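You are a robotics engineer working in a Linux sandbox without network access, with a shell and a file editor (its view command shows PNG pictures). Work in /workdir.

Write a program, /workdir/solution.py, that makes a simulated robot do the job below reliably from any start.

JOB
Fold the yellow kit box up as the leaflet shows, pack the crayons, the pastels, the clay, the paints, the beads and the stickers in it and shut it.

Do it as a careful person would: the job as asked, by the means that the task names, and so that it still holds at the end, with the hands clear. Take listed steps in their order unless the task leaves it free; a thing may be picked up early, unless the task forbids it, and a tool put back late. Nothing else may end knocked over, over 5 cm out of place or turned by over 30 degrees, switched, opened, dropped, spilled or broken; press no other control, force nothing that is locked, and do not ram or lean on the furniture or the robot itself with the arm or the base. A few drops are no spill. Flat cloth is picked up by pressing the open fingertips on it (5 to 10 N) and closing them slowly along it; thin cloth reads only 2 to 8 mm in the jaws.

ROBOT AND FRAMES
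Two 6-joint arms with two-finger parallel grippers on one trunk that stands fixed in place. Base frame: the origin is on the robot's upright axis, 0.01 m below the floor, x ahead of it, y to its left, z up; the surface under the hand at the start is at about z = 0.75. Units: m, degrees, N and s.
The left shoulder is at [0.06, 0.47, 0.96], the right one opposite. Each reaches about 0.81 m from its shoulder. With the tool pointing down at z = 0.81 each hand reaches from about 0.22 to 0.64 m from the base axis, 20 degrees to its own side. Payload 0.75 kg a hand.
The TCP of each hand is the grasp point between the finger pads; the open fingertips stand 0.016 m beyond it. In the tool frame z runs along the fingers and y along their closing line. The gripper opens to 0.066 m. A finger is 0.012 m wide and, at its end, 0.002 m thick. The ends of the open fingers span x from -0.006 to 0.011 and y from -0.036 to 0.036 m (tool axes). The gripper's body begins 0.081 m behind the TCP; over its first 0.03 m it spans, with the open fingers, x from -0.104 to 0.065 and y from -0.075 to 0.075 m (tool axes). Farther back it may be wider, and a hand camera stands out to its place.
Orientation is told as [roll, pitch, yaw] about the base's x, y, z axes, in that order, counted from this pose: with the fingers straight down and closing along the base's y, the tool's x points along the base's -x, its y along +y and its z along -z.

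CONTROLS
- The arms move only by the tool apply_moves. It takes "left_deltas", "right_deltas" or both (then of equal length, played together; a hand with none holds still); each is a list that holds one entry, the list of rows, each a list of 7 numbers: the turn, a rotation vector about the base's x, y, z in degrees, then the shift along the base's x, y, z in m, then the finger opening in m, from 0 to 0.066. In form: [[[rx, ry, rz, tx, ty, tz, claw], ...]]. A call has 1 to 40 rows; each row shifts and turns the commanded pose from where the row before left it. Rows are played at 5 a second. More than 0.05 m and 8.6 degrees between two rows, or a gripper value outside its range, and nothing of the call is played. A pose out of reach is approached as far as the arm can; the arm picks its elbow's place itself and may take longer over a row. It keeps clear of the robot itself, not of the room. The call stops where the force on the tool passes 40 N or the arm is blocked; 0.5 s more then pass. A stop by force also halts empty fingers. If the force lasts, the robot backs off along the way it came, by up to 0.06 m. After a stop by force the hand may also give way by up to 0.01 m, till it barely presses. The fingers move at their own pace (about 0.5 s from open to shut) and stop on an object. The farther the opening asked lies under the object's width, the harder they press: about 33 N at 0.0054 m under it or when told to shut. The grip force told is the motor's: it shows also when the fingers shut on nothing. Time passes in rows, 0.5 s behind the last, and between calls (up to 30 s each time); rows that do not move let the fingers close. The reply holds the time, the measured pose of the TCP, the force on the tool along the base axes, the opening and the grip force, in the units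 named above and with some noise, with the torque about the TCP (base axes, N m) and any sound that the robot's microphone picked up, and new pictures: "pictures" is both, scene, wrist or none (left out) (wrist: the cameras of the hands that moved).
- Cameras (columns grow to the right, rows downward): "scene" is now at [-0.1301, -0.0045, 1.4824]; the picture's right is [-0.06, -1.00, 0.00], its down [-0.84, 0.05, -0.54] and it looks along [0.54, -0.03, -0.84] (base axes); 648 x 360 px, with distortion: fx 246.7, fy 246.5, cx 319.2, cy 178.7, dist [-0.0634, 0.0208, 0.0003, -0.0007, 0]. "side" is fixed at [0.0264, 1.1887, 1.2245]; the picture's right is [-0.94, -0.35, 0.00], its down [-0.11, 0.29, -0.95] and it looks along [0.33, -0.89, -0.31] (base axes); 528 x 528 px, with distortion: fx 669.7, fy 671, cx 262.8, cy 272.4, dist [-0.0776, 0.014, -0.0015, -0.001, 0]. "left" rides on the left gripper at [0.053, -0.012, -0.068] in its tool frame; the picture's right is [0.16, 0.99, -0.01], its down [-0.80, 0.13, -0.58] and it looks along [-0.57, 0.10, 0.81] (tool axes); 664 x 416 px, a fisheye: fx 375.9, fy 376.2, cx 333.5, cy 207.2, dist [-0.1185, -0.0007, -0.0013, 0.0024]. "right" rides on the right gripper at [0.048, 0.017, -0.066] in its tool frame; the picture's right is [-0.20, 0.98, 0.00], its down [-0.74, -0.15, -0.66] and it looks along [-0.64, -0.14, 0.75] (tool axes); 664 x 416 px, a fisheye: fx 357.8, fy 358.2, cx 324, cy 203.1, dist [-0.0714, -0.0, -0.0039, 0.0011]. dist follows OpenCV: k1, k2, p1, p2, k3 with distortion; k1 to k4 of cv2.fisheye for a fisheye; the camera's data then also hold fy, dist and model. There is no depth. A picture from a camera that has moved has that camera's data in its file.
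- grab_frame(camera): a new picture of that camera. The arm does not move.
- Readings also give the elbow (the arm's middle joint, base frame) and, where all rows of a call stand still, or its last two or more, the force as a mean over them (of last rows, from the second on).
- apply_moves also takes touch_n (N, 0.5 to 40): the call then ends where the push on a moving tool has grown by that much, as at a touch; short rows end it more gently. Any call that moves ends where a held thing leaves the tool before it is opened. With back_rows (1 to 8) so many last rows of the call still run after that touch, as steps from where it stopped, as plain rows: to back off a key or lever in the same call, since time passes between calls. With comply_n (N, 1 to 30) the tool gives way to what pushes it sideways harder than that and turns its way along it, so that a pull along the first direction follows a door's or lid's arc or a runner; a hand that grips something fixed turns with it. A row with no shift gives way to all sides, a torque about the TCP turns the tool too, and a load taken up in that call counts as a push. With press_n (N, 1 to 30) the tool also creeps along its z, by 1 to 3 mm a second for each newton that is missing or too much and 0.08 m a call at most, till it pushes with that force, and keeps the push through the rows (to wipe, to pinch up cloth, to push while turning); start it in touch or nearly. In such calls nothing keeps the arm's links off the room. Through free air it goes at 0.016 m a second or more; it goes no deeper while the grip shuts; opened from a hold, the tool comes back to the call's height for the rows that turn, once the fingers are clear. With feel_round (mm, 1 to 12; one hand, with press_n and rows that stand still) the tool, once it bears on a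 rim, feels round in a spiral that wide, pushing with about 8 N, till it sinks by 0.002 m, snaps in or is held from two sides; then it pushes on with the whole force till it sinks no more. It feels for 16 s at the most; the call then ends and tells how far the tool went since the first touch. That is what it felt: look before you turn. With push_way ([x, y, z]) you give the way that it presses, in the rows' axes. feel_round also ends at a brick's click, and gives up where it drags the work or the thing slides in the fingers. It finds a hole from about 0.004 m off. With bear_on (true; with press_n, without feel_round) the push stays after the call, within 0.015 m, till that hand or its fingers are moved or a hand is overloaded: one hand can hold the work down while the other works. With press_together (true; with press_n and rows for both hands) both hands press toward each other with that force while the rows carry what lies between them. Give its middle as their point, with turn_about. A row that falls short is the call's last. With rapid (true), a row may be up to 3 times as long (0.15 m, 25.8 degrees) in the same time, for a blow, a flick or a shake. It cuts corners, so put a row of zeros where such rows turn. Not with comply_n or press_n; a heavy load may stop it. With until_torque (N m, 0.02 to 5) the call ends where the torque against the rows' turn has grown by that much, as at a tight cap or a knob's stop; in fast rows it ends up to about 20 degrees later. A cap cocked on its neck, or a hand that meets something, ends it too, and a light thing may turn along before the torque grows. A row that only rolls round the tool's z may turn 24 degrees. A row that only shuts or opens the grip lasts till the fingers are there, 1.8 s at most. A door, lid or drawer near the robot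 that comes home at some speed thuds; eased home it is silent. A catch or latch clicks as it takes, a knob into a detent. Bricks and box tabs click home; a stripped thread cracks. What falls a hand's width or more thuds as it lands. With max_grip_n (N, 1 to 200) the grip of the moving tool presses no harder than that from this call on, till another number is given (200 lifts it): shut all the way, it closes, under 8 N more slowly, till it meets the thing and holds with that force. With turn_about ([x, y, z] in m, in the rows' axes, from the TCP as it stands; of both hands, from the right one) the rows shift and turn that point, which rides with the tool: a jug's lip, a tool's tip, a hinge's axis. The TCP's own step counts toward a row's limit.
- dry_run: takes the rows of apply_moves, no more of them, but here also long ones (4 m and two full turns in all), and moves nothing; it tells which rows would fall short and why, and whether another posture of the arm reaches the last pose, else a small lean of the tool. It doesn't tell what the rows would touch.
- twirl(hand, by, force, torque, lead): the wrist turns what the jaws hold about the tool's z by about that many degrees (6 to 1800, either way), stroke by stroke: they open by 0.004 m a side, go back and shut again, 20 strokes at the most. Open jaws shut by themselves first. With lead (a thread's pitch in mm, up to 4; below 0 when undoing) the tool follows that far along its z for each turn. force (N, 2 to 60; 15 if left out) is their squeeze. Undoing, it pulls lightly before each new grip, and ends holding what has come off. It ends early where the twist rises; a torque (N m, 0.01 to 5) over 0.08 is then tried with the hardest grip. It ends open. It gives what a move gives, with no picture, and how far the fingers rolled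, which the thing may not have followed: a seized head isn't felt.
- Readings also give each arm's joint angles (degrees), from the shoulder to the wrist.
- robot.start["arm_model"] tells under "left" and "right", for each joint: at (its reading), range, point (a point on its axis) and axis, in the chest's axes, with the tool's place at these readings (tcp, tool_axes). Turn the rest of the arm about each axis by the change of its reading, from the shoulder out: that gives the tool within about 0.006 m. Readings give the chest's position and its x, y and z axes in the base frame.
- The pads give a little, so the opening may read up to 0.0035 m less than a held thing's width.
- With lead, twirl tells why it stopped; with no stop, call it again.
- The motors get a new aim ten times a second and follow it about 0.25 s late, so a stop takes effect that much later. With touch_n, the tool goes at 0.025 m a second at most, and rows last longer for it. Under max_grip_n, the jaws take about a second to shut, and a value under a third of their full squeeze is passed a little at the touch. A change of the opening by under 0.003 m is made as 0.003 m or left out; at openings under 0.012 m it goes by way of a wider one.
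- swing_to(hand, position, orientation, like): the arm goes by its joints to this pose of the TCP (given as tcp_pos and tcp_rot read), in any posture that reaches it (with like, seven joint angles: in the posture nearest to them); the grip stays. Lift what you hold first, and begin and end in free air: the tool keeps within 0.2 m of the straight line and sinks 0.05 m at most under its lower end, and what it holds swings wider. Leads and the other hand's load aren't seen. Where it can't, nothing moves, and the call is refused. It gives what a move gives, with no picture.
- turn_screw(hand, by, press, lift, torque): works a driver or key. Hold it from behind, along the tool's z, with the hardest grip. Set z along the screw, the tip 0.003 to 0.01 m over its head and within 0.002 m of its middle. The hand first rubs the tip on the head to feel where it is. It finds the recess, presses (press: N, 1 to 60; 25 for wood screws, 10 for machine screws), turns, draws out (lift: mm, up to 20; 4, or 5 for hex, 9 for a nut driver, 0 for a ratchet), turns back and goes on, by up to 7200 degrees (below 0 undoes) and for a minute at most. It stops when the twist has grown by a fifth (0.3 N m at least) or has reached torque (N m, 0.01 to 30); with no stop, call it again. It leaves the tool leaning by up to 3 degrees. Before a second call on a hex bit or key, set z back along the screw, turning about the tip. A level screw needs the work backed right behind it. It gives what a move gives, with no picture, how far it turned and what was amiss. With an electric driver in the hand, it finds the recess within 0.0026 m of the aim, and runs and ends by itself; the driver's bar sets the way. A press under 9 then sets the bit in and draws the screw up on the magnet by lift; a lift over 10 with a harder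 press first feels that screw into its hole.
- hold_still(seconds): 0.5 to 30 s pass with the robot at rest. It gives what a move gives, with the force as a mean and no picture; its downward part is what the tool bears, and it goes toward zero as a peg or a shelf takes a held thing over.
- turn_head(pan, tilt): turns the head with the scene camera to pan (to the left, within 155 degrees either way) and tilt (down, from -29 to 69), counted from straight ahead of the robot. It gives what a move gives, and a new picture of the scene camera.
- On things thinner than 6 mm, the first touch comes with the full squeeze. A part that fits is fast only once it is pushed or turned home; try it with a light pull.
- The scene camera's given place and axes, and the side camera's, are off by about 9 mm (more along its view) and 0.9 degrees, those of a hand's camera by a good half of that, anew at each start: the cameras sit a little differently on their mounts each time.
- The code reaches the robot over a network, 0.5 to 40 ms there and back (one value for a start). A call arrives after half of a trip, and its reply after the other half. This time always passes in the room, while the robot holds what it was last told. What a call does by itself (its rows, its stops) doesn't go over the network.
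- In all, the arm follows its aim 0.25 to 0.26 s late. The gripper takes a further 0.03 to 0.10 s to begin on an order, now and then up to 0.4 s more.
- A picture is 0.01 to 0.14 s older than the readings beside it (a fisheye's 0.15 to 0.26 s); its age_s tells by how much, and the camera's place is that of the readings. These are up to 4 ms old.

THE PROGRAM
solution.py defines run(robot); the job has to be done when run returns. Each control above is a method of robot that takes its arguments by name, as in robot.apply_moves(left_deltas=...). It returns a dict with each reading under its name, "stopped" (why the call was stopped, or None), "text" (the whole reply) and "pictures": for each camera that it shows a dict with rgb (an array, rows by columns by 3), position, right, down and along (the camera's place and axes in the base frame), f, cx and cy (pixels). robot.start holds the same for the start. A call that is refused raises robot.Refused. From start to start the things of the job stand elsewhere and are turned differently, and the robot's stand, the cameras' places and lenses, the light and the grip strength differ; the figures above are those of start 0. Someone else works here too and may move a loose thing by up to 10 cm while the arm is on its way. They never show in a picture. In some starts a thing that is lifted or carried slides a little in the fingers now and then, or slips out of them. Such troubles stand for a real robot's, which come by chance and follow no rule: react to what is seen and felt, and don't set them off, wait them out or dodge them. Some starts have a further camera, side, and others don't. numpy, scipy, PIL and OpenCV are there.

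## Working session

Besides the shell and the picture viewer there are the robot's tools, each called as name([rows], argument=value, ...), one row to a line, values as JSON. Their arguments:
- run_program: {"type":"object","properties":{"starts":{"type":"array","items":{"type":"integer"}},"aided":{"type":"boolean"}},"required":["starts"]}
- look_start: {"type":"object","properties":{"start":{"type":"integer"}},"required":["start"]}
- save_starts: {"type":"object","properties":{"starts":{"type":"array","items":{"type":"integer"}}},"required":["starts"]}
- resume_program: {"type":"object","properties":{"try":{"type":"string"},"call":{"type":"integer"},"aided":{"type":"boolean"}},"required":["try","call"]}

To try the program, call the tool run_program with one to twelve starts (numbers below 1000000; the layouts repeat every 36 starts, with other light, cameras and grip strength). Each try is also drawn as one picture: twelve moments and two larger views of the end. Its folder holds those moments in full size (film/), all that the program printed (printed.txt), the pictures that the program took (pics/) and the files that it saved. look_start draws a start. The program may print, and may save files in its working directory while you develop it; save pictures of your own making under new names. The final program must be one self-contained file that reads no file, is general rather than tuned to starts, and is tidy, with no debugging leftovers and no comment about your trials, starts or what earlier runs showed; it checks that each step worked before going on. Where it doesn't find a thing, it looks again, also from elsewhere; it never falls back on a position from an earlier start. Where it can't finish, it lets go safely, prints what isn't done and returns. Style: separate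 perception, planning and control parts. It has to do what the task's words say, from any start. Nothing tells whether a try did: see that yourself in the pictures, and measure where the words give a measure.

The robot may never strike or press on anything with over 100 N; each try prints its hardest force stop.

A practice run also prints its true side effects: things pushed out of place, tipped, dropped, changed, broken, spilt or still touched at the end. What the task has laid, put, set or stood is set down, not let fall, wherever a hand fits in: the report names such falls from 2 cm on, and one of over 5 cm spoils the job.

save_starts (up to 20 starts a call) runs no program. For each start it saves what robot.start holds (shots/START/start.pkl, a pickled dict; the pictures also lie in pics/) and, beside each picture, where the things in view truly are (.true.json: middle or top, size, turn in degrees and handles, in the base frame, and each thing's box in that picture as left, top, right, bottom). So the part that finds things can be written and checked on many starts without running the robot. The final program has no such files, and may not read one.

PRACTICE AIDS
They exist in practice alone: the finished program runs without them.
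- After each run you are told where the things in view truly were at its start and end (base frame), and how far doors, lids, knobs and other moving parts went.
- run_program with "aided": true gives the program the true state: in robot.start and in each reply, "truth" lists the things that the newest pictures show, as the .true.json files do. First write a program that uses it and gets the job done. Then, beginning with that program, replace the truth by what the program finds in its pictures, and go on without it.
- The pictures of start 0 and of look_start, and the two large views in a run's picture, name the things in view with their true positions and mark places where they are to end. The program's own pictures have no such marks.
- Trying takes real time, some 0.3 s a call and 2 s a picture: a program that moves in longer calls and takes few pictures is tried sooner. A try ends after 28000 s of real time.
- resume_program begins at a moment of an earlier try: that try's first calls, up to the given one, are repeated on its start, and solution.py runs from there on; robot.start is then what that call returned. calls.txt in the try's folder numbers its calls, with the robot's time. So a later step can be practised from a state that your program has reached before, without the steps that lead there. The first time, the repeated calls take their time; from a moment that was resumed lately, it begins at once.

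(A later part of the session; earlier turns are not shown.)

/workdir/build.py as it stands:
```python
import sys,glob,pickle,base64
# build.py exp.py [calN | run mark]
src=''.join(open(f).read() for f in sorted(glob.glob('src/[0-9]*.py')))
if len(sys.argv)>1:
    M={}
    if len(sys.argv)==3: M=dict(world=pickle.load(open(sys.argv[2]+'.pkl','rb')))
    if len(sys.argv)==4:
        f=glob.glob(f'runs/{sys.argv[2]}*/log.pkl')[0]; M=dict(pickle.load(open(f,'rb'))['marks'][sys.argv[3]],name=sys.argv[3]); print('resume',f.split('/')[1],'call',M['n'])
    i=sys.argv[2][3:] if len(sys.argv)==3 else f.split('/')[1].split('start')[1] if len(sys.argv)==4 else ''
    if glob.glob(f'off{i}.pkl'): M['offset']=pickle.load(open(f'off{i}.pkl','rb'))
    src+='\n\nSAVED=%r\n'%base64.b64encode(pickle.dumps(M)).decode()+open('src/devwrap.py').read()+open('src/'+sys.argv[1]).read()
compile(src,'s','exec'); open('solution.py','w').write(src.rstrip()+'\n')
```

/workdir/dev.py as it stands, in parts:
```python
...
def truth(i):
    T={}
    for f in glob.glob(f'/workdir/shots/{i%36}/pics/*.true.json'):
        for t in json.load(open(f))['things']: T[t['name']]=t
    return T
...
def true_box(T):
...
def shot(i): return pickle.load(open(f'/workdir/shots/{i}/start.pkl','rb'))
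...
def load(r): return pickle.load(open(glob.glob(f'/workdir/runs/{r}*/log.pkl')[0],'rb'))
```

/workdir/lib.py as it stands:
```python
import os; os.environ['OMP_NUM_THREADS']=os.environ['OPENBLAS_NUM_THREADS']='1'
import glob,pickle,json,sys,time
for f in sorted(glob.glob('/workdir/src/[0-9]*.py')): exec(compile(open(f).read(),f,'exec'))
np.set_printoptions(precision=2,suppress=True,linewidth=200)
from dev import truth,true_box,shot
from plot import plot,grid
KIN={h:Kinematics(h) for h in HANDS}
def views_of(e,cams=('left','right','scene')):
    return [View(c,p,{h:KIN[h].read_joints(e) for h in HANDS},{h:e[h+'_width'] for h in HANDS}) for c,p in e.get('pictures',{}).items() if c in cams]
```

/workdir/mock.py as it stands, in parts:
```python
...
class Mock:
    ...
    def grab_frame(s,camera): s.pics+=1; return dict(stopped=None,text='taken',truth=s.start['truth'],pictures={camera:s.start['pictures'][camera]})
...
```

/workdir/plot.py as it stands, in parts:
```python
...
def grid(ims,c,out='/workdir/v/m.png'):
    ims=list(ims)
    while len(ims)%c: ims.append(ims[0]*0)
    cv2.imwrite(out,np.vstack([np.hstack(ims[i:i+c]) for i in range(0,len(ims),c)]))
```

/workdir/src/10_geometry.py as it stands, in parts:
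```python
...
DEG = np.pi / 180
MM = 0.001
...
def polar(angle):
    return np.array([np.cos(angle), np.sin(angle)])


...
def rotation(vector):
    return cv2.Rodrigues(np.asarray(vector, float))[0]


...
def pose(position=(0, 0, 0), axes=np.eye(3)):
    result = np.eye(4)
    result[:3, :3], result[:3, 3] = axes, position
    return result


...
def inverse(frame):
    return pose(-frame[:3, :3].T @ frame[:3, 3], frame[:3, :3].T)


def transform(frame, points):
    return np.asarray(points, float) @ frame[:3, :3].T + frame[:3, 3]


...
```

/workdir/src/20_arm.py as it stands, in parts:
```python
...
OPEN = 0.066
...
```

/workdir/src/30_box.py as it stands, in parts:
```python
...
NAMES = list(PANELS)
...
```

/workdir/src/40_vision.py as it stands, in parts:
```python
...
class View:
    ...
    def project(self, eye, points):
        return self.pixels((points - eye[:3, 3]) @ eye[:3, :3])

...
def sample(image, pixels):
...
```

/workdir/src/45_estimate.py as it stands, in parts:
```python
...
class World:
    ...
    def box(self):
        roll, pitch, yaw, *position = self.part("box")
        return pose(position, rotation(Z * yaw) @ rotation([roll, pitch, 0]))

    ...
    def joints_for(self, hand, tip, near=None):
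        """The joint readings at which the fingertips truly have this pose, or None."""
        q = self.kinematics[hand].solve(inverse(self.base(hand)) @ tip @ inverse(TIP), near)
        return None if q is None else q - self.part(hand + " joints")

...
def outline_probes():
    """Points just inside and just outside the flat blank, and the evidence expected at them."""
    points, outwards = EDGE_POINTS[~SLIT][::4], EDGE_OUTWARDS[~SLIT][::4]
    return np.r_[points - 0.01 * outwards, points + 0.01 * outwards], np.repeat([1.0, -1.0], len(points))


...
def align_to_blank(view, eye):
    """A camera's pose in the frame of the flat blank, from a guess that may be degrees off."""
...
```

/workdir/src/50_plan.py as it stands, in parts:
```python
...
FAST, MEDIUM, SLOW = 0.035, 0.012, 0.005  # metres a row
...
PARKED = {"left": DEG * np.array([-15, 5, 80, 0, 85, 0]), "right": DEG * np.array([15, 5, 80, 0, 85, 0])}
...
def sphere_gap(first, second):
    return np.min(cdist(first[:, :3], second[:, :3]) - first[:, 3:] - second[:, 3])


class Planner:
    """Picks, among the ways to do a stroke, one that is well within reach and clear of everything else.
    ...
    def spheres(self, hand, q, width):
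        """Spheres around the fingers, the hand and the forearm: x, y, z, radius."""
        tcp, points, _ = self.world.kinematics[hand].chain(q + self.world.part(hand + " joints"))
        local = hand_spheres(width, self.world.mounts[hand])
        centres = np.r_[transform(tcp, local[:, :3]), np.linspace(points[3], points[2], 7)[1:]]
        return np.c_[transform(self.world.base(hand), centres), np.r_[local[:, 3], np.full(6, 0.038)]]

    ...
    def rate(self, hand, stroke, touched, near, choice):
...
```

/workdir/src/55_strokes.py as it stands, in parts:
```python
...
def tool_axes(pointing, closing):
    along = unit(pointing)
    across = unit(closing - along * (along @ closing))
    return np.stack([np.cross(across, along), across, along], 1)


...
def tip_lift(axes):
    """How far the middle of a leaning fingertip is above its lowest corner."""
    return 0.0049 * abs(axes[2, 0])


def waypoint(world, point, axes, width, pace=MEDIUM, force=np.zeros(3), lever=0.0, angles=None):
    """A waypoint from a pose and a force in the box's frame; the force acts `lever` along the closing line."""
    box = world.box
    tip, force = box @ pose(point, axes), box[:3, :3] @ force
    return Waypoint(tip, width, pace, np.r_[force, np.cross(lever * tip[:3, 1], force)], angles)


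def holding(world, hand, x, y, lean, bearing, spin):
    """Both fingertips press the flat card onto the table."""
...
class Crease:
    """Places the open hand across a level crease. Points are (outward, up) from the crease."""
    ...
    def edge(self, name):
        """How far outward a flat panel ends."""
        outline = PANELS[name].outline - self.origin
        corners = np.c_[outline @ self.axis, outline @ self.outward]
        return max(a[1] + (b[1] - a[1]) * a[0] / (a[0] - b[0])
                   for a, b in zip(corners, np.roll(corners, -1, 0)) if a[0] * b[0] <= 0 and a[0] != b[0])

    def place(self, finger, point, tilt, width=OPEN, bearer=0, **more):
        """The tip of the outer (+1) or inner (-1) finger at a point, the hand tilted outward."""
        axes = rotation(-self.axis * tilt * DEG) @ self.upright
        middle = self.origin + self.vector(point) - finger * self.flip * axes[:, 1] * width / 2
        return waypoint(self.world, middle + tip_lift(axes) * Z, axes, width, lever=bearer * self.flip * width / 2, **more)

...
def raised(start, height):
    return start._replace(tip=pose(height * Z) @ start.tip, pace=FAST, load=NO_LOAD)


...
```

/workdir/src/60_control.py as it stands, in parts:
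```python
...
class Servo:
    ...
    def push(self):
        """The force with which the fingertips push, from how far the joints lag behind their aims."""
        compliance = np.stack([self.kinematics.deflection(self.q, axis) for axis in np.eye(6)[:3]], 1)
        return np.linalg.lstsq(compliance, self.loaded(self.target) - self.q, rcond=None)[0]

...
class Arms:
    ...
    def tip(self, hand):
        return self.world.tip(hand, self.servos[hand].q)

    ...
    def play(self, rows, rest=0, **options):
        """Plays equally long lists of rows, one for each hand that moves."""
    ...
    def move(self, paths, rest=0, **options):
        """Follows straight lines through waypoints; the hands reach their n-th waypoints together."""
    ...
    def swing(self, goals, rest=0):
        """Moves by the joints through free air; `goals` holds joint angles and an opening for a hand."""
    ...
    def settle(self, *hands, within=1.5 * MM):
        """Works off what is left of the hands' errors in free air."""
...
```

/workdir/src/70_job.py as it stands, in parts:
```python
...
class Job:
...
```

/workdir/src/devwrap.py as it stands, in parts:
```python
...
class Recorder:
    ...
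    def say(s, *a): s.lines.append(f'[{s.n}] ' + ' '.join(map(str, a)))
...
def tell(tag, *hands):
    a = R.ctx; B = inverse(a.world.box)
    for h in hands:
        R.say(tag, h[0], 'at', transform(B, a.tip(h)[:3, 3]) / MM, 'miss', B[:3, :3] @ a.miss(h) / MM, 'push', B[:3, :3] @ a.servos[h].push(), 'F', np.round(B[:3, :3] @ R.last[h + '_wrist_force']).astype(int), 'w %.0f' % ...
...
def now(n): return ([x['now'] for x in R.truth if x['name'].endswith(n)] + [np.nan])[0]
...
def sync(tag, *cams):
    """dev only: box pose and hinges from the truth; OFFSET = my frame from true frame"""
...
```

```bash
cd /workdir && cat > src/e9.py <<'E'
def experiment(a, w):
    j = Job(a); S = a.servos['left']; mv = lambda *p, **k: a.move({'left': list(p)}, **k)
    def fin(flip=-1):
        T = inverse(w.box) @ a.tip('left'); return (T[:3, 3] + flip * T[:3, 1] * S.width / 2 - tip_lift(T) * Z)[[0, 2]] / MM
    # friction: on the table, on the free blank
    for name, p in (('table', (.06, -.235, 0)), ('blank', (.06, -.05, .003))):
        ax = tool_axes(-Z, Y); W = lambda f, dz=0, d=12: waypoint(w, np.array(p) + dz * Z, tool_axes(-Z, -X), .04, MEDIUM, np.array([-f, 0, -d]))
        a.swing({'left': (w.joints_for('left', W(0, .06).tip), .04), 'right': (PARKED['right'], OPEN)}); mv(W(0, .005, 0), W(0, 0, 0), W(0), rest=1); s = [fin()]
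        for f in (3, 5, 7, 9, 11, 13):
            mv(W(f), rest=2); s.append('%d: %.1f' % (f, s[0][0] - fin()[0]))
            if s[0][0] - fin()[0] > 8: break
        R.say(name, *s, R.last['left_wrist_force']); mv(W(0), W(0, 0, 0), W(0, .06, 0)); sync('', 'left')
    for n, ln, flip, inw, hold in (('right side', 20, -1, 11, (-.11, -.02, 35, 0, 0)),):
        c = Crease(w, n, -.05, -ln, flip); L = c.edge(n); tilt = 10
        down = c.place(1, (L + .003, -2 * MM), tilt, pace=SLOW)
        H = Planner(w).rate('right', holding(w, 'right', *hold), NAMES, a.servos['right'].q, {})
        a.swing({'left': (w.joints_for('left', raised(down, .06).tip), OPEN), 'right': (H.joints[0], OPEN)}); j.play('approach', H); j.play('press', H, rest=1)
        R.say(sphere_gap(Planner(w).spheres('left', w.joints_for('left', pose(.05*X) @ down.tip), OPEN), H.spheres))
        mv(raised(down, .01), rest=1); a.settle('left'); hp = H.stroke['press'][-1]
        P = lambda th, p, d=0: c.place(1, L * polar(th * DEG) - (0, 1.5 * MM), tilt, bearer=1, force=-d * Z - p * c.outward, pace=.002)
        mv(down, P(0, 2, 4), rest=1); s = [fin()]
        a.move({'left': [P(0, f, 4) for f in np.linspace(2, inw, 4)], 'right': [hp._replace(load=hp.load + np.r_[w.box[:3, :3] @ c.outward * f, 0, 0, 0]) for f in np.linspace(0, inw - 3, 4)]}, rest=1); s.append(fin()); tell('', 'right')
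        for th in (4, 8, 12, 16, 20, 24, 28, 34, 40):
            mv(P(th, inw), rest=1); f = fin(); R.grab_frame(camera='left'); t = now(n)
            R.say(th, f, 'cmd z %.1f a%.1f' % (50 * np.sin(th * DEG), t), inverse(w.box)[:3, :3] @ S.push(), -inverse(w.box)[:3, :3] @ R.last['left_wrist_force'])
            if f[0] < 115: break
        a.move({'left': [P(th, 0)], 'right': [hp]}); R.say(fin()); mv(raised(down, .05)); sync('', 'left')
E
python3 build.py e9.py cal1 && python3 mock.py 1 && cut -c1-50 /tmp/mock/say.txt
```

```text
ok time 32 calls 21 pics 4
[3] table [ 86.3 -12.1] 3: 14.6 [-0.9, 0.9, 0.1]
[5]  TRUE ([0.439, 0.0, 0.75], -169.0, 0) 
[8] blank [ 86.2 -22.3] 3: 23.3 [-0.9, 0.9, 0.1]
[10]  TRUE ([0.439, 0.0, 0.75], -169.0, 0) 
[13] 0.022822974016233264
[20]  r at [-35.9 -30.7 -73.3] miss [ 74.1 -10.7 -
[22] 4 [83.3 14.9] cmd z 3.5 anan [-1.5  2.9 -7.1]
[23] [149.   -5.3]
[25]  TRUE ([0.439, 0.0, 0.75], -169.0, 0) 
```

run_program(starts=[1], aided=true)

```text
start 1: the program ran to its end; ended at 39 s after 32 calls; force stops 0; side effects: kit box left side is still touched; picture: runs/023_start1/film.png
truly, at the start (base frame, m): yellow kit box middle [0.439, 0.0, 0.75], turned -169.0 degrees; crayons middle [0.403, 0.405, 0.757], turned -76.0 degrees; yellow kit box inside top [0.44, -0.002, 0.752], turned -169.0 degrees; pastels middle [0.587, 0.298, 0.758], turned -150.0 degrees; clay middle [0.333, -0.355, 0.76], turned 172.0 degrees; paints middle [0.335, 0.305, 0.758], turned -150.0 degrees; beads middle [0.621, -0.319, 0.759], turned -76.0 degrees; stickers middle [0.584, -0.494, 0.756], turned -10.0 degrees; yellow kit box right back ear middle [0.342, -0.138, 0.75], turned to 0.0 degrees (shut 90.0, open 0.0); yellow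 kit box right lid wing middle [0.374, -0.249, 0.75], turned to 0.0 degrees (shut 90.0, open 0.0); yellow kit box back wall middle [0.462, -0.115, 0.75], turned to -0.0 degrees (shut 90.0, open 0.0); yellow kit box lid middle [0.483, -0.225, 0.75], turned to 0.0 degrees (shut 90.0, open 0.0); yellow kit box right front ear middle [0.298, 0.092, 0.75], turned to -0.0 degrees (shut 90.0, open 0.0); yellow kit box front wall middle [0.417, 0.114, 0.75], turned to -0.0 degrees (shut 90.0, open 0.0); yellow kit box wall top middle [0.412, 0.142, 0.75], turned to -0.0 degrees (shut 90.0, open 0.0); yellow kit box inner wall middle [0.407, 0.17, 0.75], turned to 0.0 degrees (shut 90.0, open 0.0)
truly, at the end (base frame, m): yellow kit box middle [0.443, -0.001, 0.75], turned -170.0 degrees; crayons middle [0.403, 0.405, 0.757], turned -76.0 degrees; yellow kit box inside top [0.443, -0.003, 0.752], turned -170.0 degrees; pastels middle [0.587, 0.298, 0.758], turned -150.0 degrees; clay middle [0.333, -0.355, 0.76], turned 172.0 degrees; paints middle [0.335, 0.305, 0.758], turned -150.0 degrees; beads middle [0.621, -0.319, 0.759], turned -76.0 degrees; stickers middle [0.584, -0.494, 0.756], turned -10.0 degrees; yellow kit box left side middle [0.562, 0.02, 0.75], turned to -0.1 degrees (shut 90.0, open 0.0); yellow kit box right side middle [0.323, -0.023, 0.751], turned to 0.9 degrees (shut 90.0, open 0.0); yellow kit box right front ear middle [0.302, 0.093, 0.751], turned to 0.1 degrees (shut 90.0, open 0.0); yellow kit box left front ear middle [0.541, 0.136, 0.75], turned to 0.0 degrees (shut 90.0, open 0.0); yellow kit box left back ear middle [0.583, -0.094, 0.75], turned to 0.0 degrees (shut 90.0, open 0.0); yellow kit box front wall middle [0.422, 0.114, 0.75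], turned to 0.5 degrees (shut 90.0, open 0.0); yellow kit box wall top middle [0.417, 0.142, 0.751], turned to -0.0 degrees (shut 90.0, open 0.0); yellow kit box back wall middle [0.463, -0.116, 0.75], turned to -0.0 degrees (shut 90.0, open 0.0)
truly, parts that move: yellow kit box right back ear turns from 90 (shut) to 0 (open) degrees: 0 at the start, 0 to 0 on the way, 0 at the end; yellow kit box right lid wing turns from 90 (shut) to 0 (open) degrees: 0 at the start, 0 to 0 on the way, 0 at the end; yellow kit box back wall turns from 90 (shut) to 0 (open) degrees: -0 at the start, -0 to -0 on the way, -0 at the end; yellow kit box lid turns from 90 (shut) to 0 (open) degrees: 0 at the start, 0 to 0 on the way, 0 at the end; yellow kit box right front ear turns from 90 (shut) to 0 (open) degrees: -0 at the start, -0 to 0.1 on the way, 0.1 at the end; yellow kit box front wall turns from 90 (shut) to 0 (open) degrees: -0 at the start, -0 to 0.5 on the way, 0.5 at the end; yellow kit box wall top turns from 90 (shut) to 0 (open) degrees: -0 at the start, -0 to -0 on the way, -0 at the end; yellow kit box inner wall turns from 90 (shut) to 0 (open) degrees: 0 at the start, 0 to 0 on the way, -0 at the end
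```

```bash
cd /workdir && cat $(ls -d runs/* | tail -1)/say.txt
```

```text
[6] table [81.  -1.8] 3: 1.1 5: 1.8 7: 2.3 9: 25.9 [-1.0, 1.6, -1.4]
[8]  TRUE ([0.439, 0.0, 0.75], -169.0, 0) 
[11] blank [81.2  2.1] 3: 15.4 [-4.3, 3.5, 4.2]
[13]  TRUE ([0.444, 0.001, 0.75], -170.0, 0) 
[16] 0.02332743047181141
[19]  r at [-103.8  -18.8    5.8] miss [6.2 1.2 1. ] push [ -2.7  -7.8 -26.6] F [-20  -5  27] w 66
[21] 4 [148.7  -0.5] cmd z 3.5 a0.1 [-9.8 -3.7  6.3] [-16.3  -2.7   6.6]
[23] 8 [148.6   1.2] cmd z 7.0 a2.1 [-9.3 -5.2  8.9] [-17.   -7.3  10. ]
[25] 12 [148.3   5.2] cmd z 10.4 a6.6 [-9.5 -4.8  7.9] [-17.1  -3.7   9.4]
[27] 16 [148.1   8.8] cmd z 13.8 a10.0 [-9.6 -4.8  7.6] [-16.2  -3.3   9. ]
[29] 20 [147.8  12. ] cmd z 17.1 a11.2 [-9.6 -5.3  7.9] [-16.6  -2.2   8.7]
[31] 24 [147.6  15.5] cmd z 20.3 a12.5 [-9.9 -4.9  7.2] [-18.8  -0.2   8.8]
[32]    ! ['stops so far: 1', 'stopped in row 3 (left hand): the arm was blocked (hand on something outside); the commanded pose is now the measured one']
[32] .py", line 1256, in run
    try: experiment(a, a.world)
         ~~~~~~~~~~^^^^^^^^^^^^
  File "solution.py", line 1314, in experiment
    mv(P(th, inw), rest=1); f = fin(); R.grab_frame(camera='left'); t = now(n)
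    ~~^^^^^^^^^^^^^^^^^^^^
  File "solution.py", line 1292, in <lambda>
    j = Job(a); S = a.servos['left']; mv = lambda *p, **k: a.move({'left': list(p)}, **k)
                                                           ~~~~~~^^^^^^^^^^^^^^^^^^^^^^^^
  File "solution.py", line 1054, in move
    return self.play({hand: part[1:] for hand, part in rows.items()}, rest, **options)
           ~~~~~~~~~^^^^^^^^^^^^^^^^^^^^^^^^^^^^^^^^^^^^^^^^^^^^^^^^^^^^^^^^^^^^^^^^^^
  File "solution.py", line 1034, in play
    raise Failure(reply["stopped"])
<run_path>.Failure: stopped in row 3 (left hand): the arm was blocked (hand on something outside); the commanded pose is now the measured one
```

```bash
cd /workdir
cat dev.py plot.py | head -70; cat src/e2.py | head -45; python3 -c "
import json;d=json.load(open('shots/3/pics/000_scene.true.json'));print([x for x in (d if isinstance(d,list) else d['things']) if 'kit' not in x['name']][:2])"; ls shots/3/pics
```

```text
import pickle,json,glob,cv2,numpy as np
from scipy.spatial.transform import Rotation as Rot
np.set_printoptions(precision=4,suppress=True,linewidth=200)
def proj_cam(pic,Q):
    k=pic['dist']
    if pic['model']=='fisheye':
        r=np.hypot(Q[...,0],Q[...,1])+1e-12; t=np.arctan2(r,Q[...,2]); t2=t*t
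        s=t*(1+t2*(k[0]+t2*(k[1]+t2*(k[2]+t2*k[3]))))/r; x,y=Q[...,0]*s,Q[...,1]*s
    else:
        a,b=Q[...,0]/Q[...,2],Q[...,1]/Q[...,2]; r2=a*a+b*b; s=1+r2*(k[0]+r2*(k[1]+r2*k[4]))
        x=a*s+2*k[2]*a*b+k[3]*(r2+2*a*a); y=b*s+k[2]*(r2+2*b*b)+2*k[3]*a*b
    return np.stack([pic['f']*x+pic['cx'],pic['fy']*y+pic['cy']],-1)
def campose(pic):
    T=np.eye(4); u,_,v=np.linalg.svd(np.stack([pic['right'],pic['down'],pic['along']],1)); T[:3,:3]=u@v; T[:3,3]=pic['position']; return T
def proj(pic,P,T=None):
    T=campose(pic) if T is None else T
    return proj_cam(pic,(P-T[:3,3])@T[:3,:3])
def truth(i):
    T={}
    for f in glob.glob(f'/workdir/shots/{i%36}/pics/*.true.json'):
        for t in json.load(open(f))['things']: T[t['name']]=t
    return T
LOC={'right front ear':(.1215,-.1173),'right side':(.1215,0),'right lid wing':(.1115,.2316),'right back ear':(.1214,.1165),'lid':(0,.2283),'back wall':(0,.1166),'front wall':(0,-.1166),'wall top':(0,-.145),'inner wall':(0,-.173),'left front ear':(-.1215,-.1173),'left side':(-.1215,0),'left back ear':(-.1214,.1165),'left lid wing':(-.1115,.2316),'lid flap':(0,.3354)}
def true_box(T):
    if isinstance(T,list): T={t['name']:t for t in T}
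    A=[(0,0)];B=[T['yellow kit box']['centre'][:2]]
    for n,l in LOC.items():
        t=T.get('yellow kit box '+n)
        if t: A.append(l);B.append(t['centre'][:2])
    A=np.array(A);B=np.array(B);a=A-A.mean(0);b=B-B.mean(0)
    y=np.arctan2((a[:,0]*b[:,1]-a[:,1]*b[:,0]).sum(),(a*b).sum())
    M=np.eye(4);M[:3,:3]=Rot.from_rotvec([0,0,y]).as_matrix();M[:2,3]=B.mean(0)-M[:2,:2]@A.mean(0)
    zs=[t['foot_top_z'][0] for t in T.values() if 'foot_top_z' in t][:1]+[T['yellow kit box']['centre'][2]-.0015]+[t['centre'][2]-t['size'][2]/2 for t in T.values() if 'foot_top_z' in t]
    M[2,3]=np.mean(zs)
    return M
def shot(i): return pickle.load(open(f'/workdir/shots/{i}/start.pkl','rb'))
def rect(pic,B,T=None,res=0.0005,z=0.003,xr=(-.17,.17),yr=(-.22,.38)):
    Y,X=np.meshgrid(np.arange(*yr,res),np.arange(*xr,res))
    P=np.stack([X,Y,0*X+z],-1)@B[:3,:3].T+B[:3,3]
    uv=proj(pic,P,T).astype(np.float32)
    return cv2.remap(pic['rgb'],uv[...,0],uv[...,1],cv2.INTER_CUBIC)
exec(open('/workdir/src/base0.py').read()); exec(open('/workdir/src/kin0.py').read())
def load(r): return pickle.load(open(glob.glob(f'/workdir/runs/{r}*/log.pkl')[0],'rb'))
import cv2,numpy as np
COL=[(0,0,220),(0,150,0),(220,0,0),(0,160,200),(200,0,200),(160,160,0),(0,0,0)]
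def plot(Y,title='',w=700,h=220,X=None,dots=False):
    Y=np.array(Y,float); Y=Y.reshape(len(Y),-1); X=np.arange(len(Y)) if X is None else np.array(X,float)
    im=np.full((h,w,3),255,np.uint8); lo,hi=np.nanmin(Y),np.nanmax(Y); hi+=1e-9
    px=40+(X-X.min())/(np.ptp(X)+1e-9)*(w-50); f=lambda y:h-15-(y-lo)/(hi-lo)*(h-30)
    st=10**np.floor(np.log10((hi-lo)/2)); st*=1 if (hi-lo)/st<10 else 2
    for g in np.arange(np.ceil(lo/st)*st,hi,st):
        cv2.line(im,(40,int(f(g))),(w,int(f(g))),(120,)*3 if abs(g)<1e-9 else (220,)*3); cv2.putText(im,'%g'%round(g,6),(0,int(f(g))+4),0,.35,(0,0,0))
    for k in range(Y.shape[1]):
        ok=np.isfinite(Y[:,k]); P=np.stack([px[ok],f(Y[ok,k])],1).astype(np.int32)
        if not dots: cv2.polylines(im,[P],False,COL[k%7],1,cv2.LINE_AA)
        for p in P: cv2.circle(im,tuple(map(int,p)),2,COL[k%7],-1)
    cv2.putText(im,title+' x:%.3g..%.3g'%(X.min(),X.max()),(60,12),0,.45,(0,0,0)); return im
def grid(ims,c,out='/workdir/v/m.png'):
    ims=list(ims)
    while len(ims)%c: ims.append(ims[0]*0)
    cv2.imwrite(out,np.vstack([np.hstack(ims[i:i+c]) for i in range(0,len(ims),c)]))
def jmove(b, h, q1, w, tag, **kw):
    q0 = ik(h, *b.cmd[h][:2], near=read_q(h, b.last))
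    for n in range(2, 60):
        P = [fk(h, q0 + (q1 - q0) * i / n) for i in range(n + 1)]
        rows = [[*map(float, logv(c[1] @ a[1].T)), *map(float, c[0] - a[0]), w] for a, c in zip(P, P[1:])]
        r = np.array(rows)
        if np.linalg.norm(r[:, :3], axis=1).max() < 8.4 and np.linalg.norm(r[:, 3:6], axis=1).max() < 0.045: break
    rows += [[0] * 6 + [w]] * 3
    b.cmd[h] = [*P[-1], w]
    while len(rows) > 40:
        b.r.apply_moves(**{h + '_deltas': [rows[:30]]}); rows = rows[30:]
    res = b.r.apply_moves(**{h + '_deltas': [rows]}, **kw); b.note(res, tag)
    if res['stopped']: print(tag, res['stopped'])
def run(robot):
    b = Bot(robot); rng = np.random.default_rng(1)
    box = [t for t in robot.start['truth'] if t['name'] == 'yellow kit box'][0]
    c = np.array(box['centre']); RB = Rz(np.radians(box['yaw']))
    try:
        for h, o in (('left', 'right'), ('right', 'left')):
            jmove(b, o, ik(o, np.array([0.33, -0.47 * SIGN[o], 0.98]), rpy(0, 0, 0)), 0.066, 'park')
            qs = []
            while len(qs) < 28:
                tilt = rng.uniform(0, 50); az = rng.uniform(-np.pi, np.pi)
                R = rotv(tilt * np.array([np.cos(az), np.sin(az), 0])) @ rpy(0, 0, rng.uniform(-180, 180))
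                look = R @ np.array([-0.3, 0, 0.95])
                if look[2] > -0.65: continue
                aim = c + RB @ [rng.uniform(-.04, .04), rng.uniform(-.08, .22), 0]
                p = aim - look * rng.uniform(0.2, 0.3) - R @ [0.05, 0, -0.067]
                q = ik(h, p, R)
                if q is None or (q < LIMITS[:, 0] + .15).any() or (q > LIMITS[:, 1] - .15).any() or q[4] < 0.25 or abs(q[3]) > 1.7: continue
                W = p - R[:, 2] * TOOL
                if p[2] < c[2] + 0.07 or max(W[0], p[0]) > c[0] + 0.04 or q[2] < 0.4: continue
                qs.append(q)
            cur = read_q(h, b.last)
            k = 0
            while qs:
                i = int(np.argmin([np.abs(q - cur).sum() for q in qs])); cur = qs.pop(i)
                jmove(b, h, cur, [0.066, 0.066, 0.066, 0.0, 0.03][k % 5], 'cal', pictures='wrist'); k += 1
        jmove(b, 'right', ik('right', np.array([0.33, -0.47, 0.98]), rpy(0, 0, 0)), 0.066, 'park', pictures='scene')
    finally:
        save()
[{'name': 'crayons', 'centre': [0.553, -0.574, 0.751], 'size': [0.091, 0.054, 0.019], 'yaw': -6.0, 'tilt': 0, 'foot_top_z': [0.741, 0.76], 'box': [396, 125, 415, 143]}, {'name': 'pastels', 'centre': [0.519, 0.263, 0.75], 'size': [0.069, 0.039, 0.018], 'yaw': 11.0, 'tilt': 0, 'foot_top_z': [0.741, 0.759], 'box': [201, 165, 215, 184]}]
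000_left.json
000_left.png
000_left.true.json
000_right.json
000_right.png
000_right.true.json
000_scene.json
000_scene.png
000_scene.true.json
000_side.json
000_side.png
000_side.true.json
```

```bash
cd /workdir && cat > t2.py <<'E'
from lib import *
ims=[]
for i in range(0,36,3):
    e=shot(i); v=views_of(e,('scene',))[0]; B=true_box(truth(i))
    g=np.mgrid[.95:.1:-.004,.8:-.8:-.004].transpose(1,2,0)
    im=sample(np.asarray(v.lens['rgb']),v.project(v.given_pose,np.dstack([g,np.full(g.shape[:2],B[2,3]+.01)])))[...,::-1].copy()
    cv2.putText(im,str(i),(3,15),0,.5,(255,255,255)); ims.append(im)
grid(ims,3)
E
python3 t2.py
```

```text
(no output)
```

View /workdir/v/m.png

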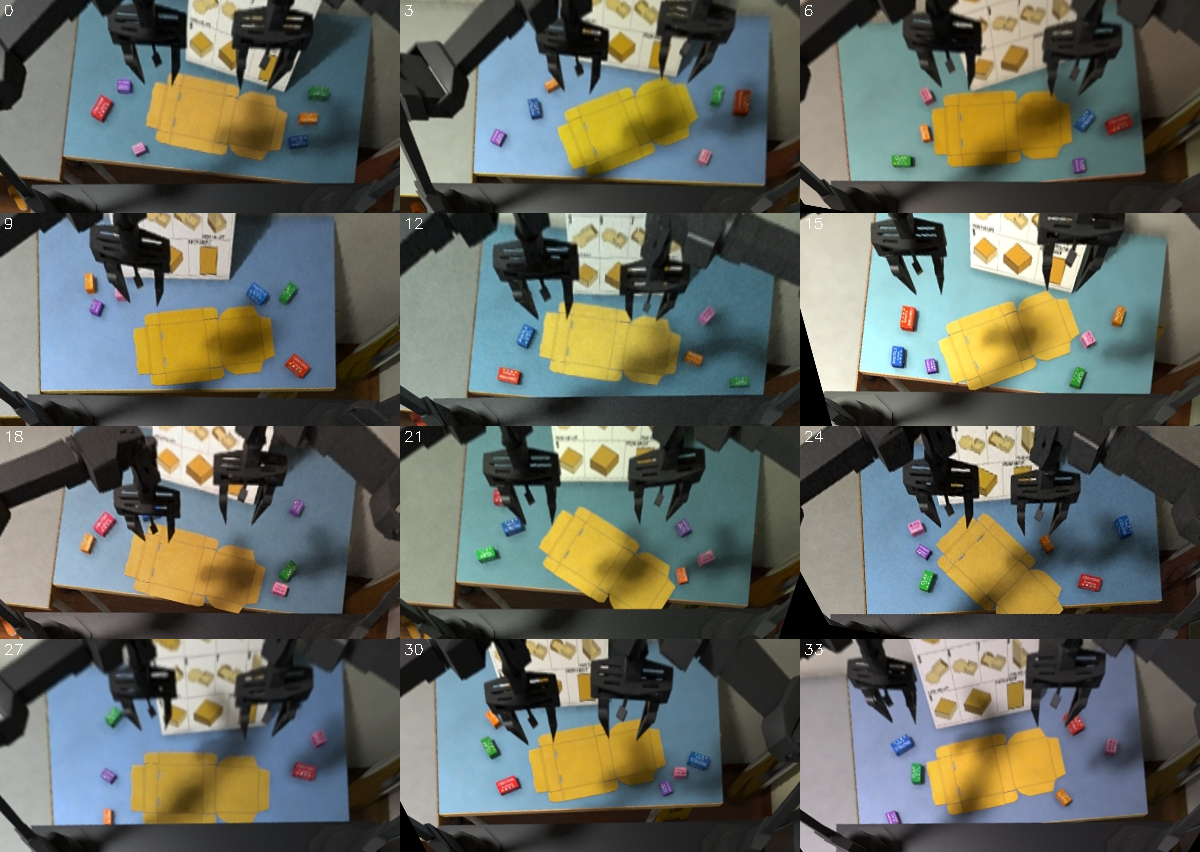

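```bash
cd /workdir && cat > t2.py <<'E'
from lib import *
N=['crayons','pastels','clay','paints','beads','stickers']
D={n:[] for n in N+['table','card']}
for i in range(40):
    e=shot(i); v=views_of(e,('scene',))[0]; T=truth(i); B=true_box(T)
    eye=B@align_to_blank(v,inverse(B)@v.given_pose)
    pr,ex=outline_probes(); c=sample(v.rgb,v.project(eye,transform(B,pr)))
    D['table'].append(np.median(c[ex<0],0)); D['card'].append(np.median(c[ex>0],0))
    for n in N:
        if n not in T: continue
        t=T[n]; g=np.mgrid[-.35:.36:.1,-.3:.31:.1,.5:.6].reshape(3,-1).T*t['size']
        c=sample(v.rgb,v.project(eye,g@rotation(Z*t['yaw']*DEG).T+t['centre'])); m=np.median(c,0)
        if np.ptp(m)>25: D[n].append(m)
im=np.full((500,1080,3),255,np.uint8)
for k,(n,c) in enumerate(D.items()):
    c=np.array(c,np.float32); h=cv2.cvtColor(c[None]/255,cv2.COLOR_RGB2HSV)[0]; h[:,0]=(h[:,0]+10)%360-10
    print(n,len(c),np.percentile(h,[0,5,50,95,100],axis=0).T.round(2).tolist())
    for x,y in zip(h,c): cv2.circle(im,(int((x[0]+10)*3),int(500-x[1]*490)),5,tuple(map(int,y[::-1])),-1 if n!='table' else 1)
cv2.imwrite('v/m.png',im)
E
python3 t2.py | sed 's/\.[0-9]\{3,\}/&/; s/\(\.[0-9][0-9]\)[0-9]*/\1/g'
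```

```text
crayons 38 [[-7.51, -5.67, 4.98, 17.51, 348.48], [0.52, 0.53, 0.61, 0.72, 0.74], [0.36, 0.38, 0.83, 0.96, 0.97]]
pastels 37 [[205.7, 207.08, 213.76, 222.92, 225.09], [0.36, 0.45, 0.57, 0.65, 0.69], [0.28, 0.32, 0.55, 0.79, 0.9]]
clay 40 [[107.46, 109.7, 127.96, 139.75, 141.28], [0.27, 0.39, 0.49, 0.58, 0.58], [0.22, 0.32, 0.5, 0.78, 0.84]]
paints 38 [[11.64, 21.54, 29.96, 36.09, 38.63], [0.29, 0.46, 0.66, 0.78, 0.86], [0.33, 0.36, 0.87, 0.96, 0.97]]
beads 37 [[1.24, 315.86, 335.18, 349.11, 349.29], [0.27, 0.3, 0.4, 0.49, 0.52], [0.37, 0.43, 0.68, 0.95, 0.97]]
stickers 39 [[254.8, 261.67, 271.89, 286.08, 291.42], [0.29, 0.3, 0.38, 0.44, 0.51], [0.27, 0.38, 0.64, 0.85, 0.92]]
table 40 [[135.64, 153.59, 198.17, 222.4, 234.33], [0.06, 0.09, 0.22, 0.32, 0.34], [0.36, 0.4, 0.48, 0.62, 0.66]]
card 40 [[29.68, 36.16, 43.39, 51.89, 61.29], [0.56, 0.58, 0.69, 0.79, 0.81], [0.62, 0.63, 0.71, 0.86, 0.9]]
```

View /workdir/v/m.png

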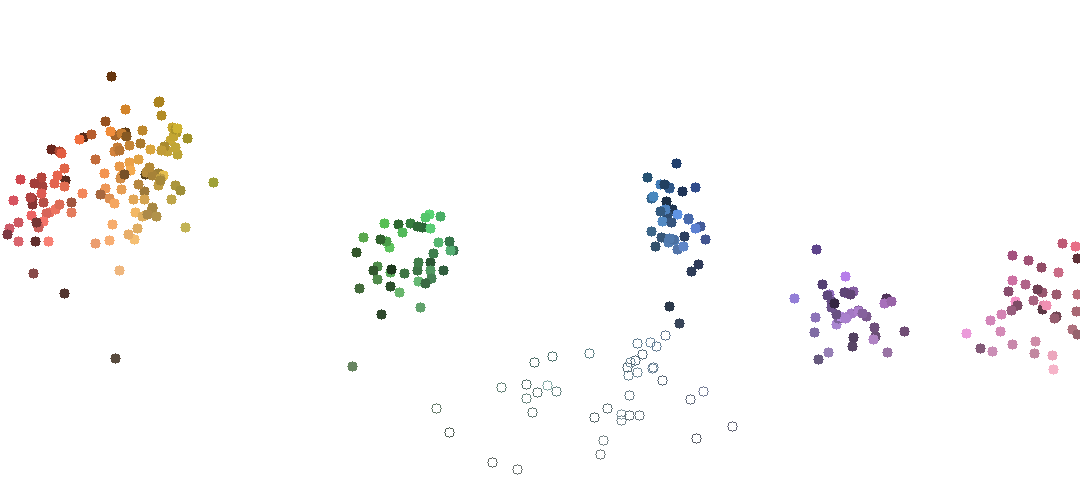

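```bash
cd /workdir && cat > t2.py <<'E'
from lib import *
ims=[]
for i in range(40):
    e=shot(i); v=views_of(e,('scene',))[0]; T=truth(i); B=true_box(T)
    if 'pastels' not in T: continue
    eye=B@align_to_blank(v,inverse(B)@v.given_pose); t=T['pastels']
    g=np.mgrid[-1.2:1.2:.02,-1.5:1.5:.035,.5:.6].transpose(1,2,3,0)[:,:,0]*t['size']
    c=sample(v.rgb,v.project(eye,g@rotation(Z*t['yaw']*DEG).T+t['centre'])); h=cv2.cvtColor(c/255,cv2.COLOR_RGB2HSV)
    ims.append(np.hstack([c[...,::-1],np.repeat(np.clip((h[...,1:2]-.2)*400,0,255),3,2)]).astype(np.uint8))
    if i%4==0: print(i,np.median(h[:20].reshape(-1,3),0),np.percentile(h[38:82,31:55].reshape(-1,3),[25,75],axis=0).ravel())
grid(ims[:35],7)
E
python3 t2.py
```

```text
0 [53.5496  0.4056  0.3965] [212.2705   0.5537   0.3074 214.8969   0.6307   0.3352]
4 [180.4276   0.1841   0.3855] [206.3453   0.5146   0.5085 208.3412   0.6009   0.5644]
8 [226.7911   0.2633   0.4582] [224.5916   0.4941   0.5234 227.125    0.5999   0.5811]
12 [195.8333   0.3936   0.7365] [209.392    0.5479   0.7108 211.2466   0.6227   0.7856]
16 [209.7837   0.2768   0.813 ] [218.2917   0.5244   0.6897 219.6721   0.6134   0.7551]
20 [202.1949   0.2644   0.5019] [218.5832   0.5381   0.6202 219.5778   0.6251   0.685 ]
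24 [203.6703   0.3624   0.2308] [215.2199   0.6546   0.3651 216.1699   0.7562   0.4543]
28 [200.9418   0.2996   0.4992] [212.7479   0.601    0.4975 214.5545   0.7056   0.5471]
32 [198.8307   0.246    0.4931] [212.4236   0.3505   0.2832 215.55     0.4431   0.3106]
36 [54.4907  0.2865  0.3242] [218.9532   0.4274   0.3217 220.9363   0.5339   0.368 ]
```

View /workdir/v/m.png

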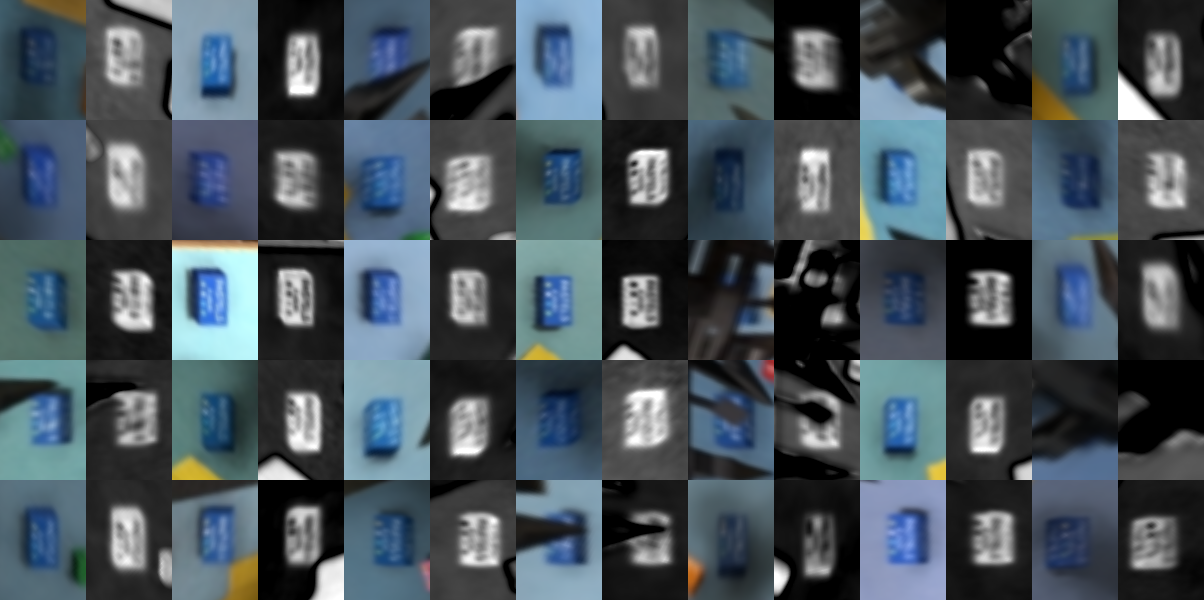

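```bash
cd /workdir && cat > t2.py <<'E'
from lib import *
from scipy.optimize import least_squares
e=shot(0); v=views_of(e,('side',))[0]; B=true_box(truth(0)); eye=v.given_pose
px=np.array([(87,162),(226,149),(272,253),(133,293)])
def C(p): return (np.array([(0,1,1),(0,-1,1),(0,-1,0),(0,1,0)])*[0,p[3]/2,p[4]])@rotation(Y*p[5]).T@rotation(Z*p[2]).T+[p[0],p[1],B[2,3]]
r=least_squares(lambda p:(v.project(eye,C(p))-px).ravel(),[.65,0,0,.4,.25,.4]); print(r.x,r.fun,r.x[5]/DEG)
ims=[]
for i in range(36):
    e=shot(i)
    if 'side' in e['pictures'] and len(ims)<8: im=np.asarray(e['pictures']['side']['rgb'])[...,::-1]; ims.append(cv2.resize(im,(300,300))); cv2.putText(ims[-1],str(i),(3,15),0,.5,(255,255,255))
grid(ims,4)
for i in range(36):
    B=true_box(truth(i)); print(i,'%.2f %.2f %d near %.2f wing %.2f |'%(B[0,3],B[1,3],np.arctan2(B[1,0],B[0,0])/DEG%360,transform(B,(.1465,-.05,0))[0],transform(B,(.137,.24,0))[0]),end=' ' if i%4<3 else '\n')
E
python3 t2.py
```

```text
[ 0.6625 -0.1591 -0.4567  0.4078  0.3035  0.577 ] [-1.1467  1.7708  0.9732 -1.9859 -0.812   1.6126  1.0007 -1.4527] 33.06221313879215
0 0.50 0.00 167 near 0.37 wing 0.32 | 1 0.44 -0.00 190 near 0.29 wing 0.35 | 2 0.41 0.11 184 near 0.26 wing 0.29 | 3 0.44 -0.04 201 near 0.28 wing 0.40 |
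4 0.30 -0.05 209 near 0.14 wing 0.29 | 5 0.44 0.03 198 near 0.28 wing 0.38 | 6 0.43 0.08 183 near 0.28 wing 0.31 | 7 0.39 0.01 191 near 0.23 wing 0.30 |
8 0.40 0.02 190 near 0.25 wing 0.31 | 9 0.42 0.06 187 near 0.27 wing 0.31 | 10 0.46 0.16 166 near 0.33 wing 0.27 | 11 0.46 0.09 137 near 0.39 wing 0.20 |
12 0.44 0.04 170 near 0.31 wing 0.27 | 13 0.43 0.01 177 near 0.28 wing 0.28 | 14 0.44 0.14 178 near 0.30 wing 0.30 | 15 0.42 0.03 200 near 0.26 wing 0.37 |
16 0.49 0.05 155 near 0.37 wing 0.26 | 17 0.42 -0.01 172 near 0.28 wing 0.25 | 18 0.42 0.08 166 near 0.29 wing 0.23 | 19 0.41 0.02 144 near 0.32 wing 0.16 |
20 0.36 -0.04 152 near 0.25 wing 0.13 | 21 0.44 0.02 147 near 0.34 wing 0.19 | 22 0.36 0.21 180 near 0.22 wing 0.23 | 23 0.42 0.14 164 near 0.29 wing 0.22 |
24 0.43 0.06 136 near 0.36 wing 0.16 | 25 0.45 0.08 154 near 0.34 wing 0.23 | 26 0.41 -0.04 161 near 0.29 wing 0.20 | 27 0.36 0.08 178 near 0.21 wing 0.21 |
28 0.43 0.01 156 near 0.31 wing 0.21 | 29 0.42 -0.06 189 near 0.27 wing 0.32 | 30 0.47 0.09 189 near 0.32 wing 0.38 | 31 0.43 0.06 173 near 0.29 wing 0.27 |
32 0.48 0.03 176 near 0.33 wing 0.33 | 33 0.42 0.10 191 near 0.27 wing 0.34 | 34 0.43 -0.04 188 near 0.28 wing 0.33 | 35 0.47 0.05 184 near 0.32 wing 0.35 |
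```

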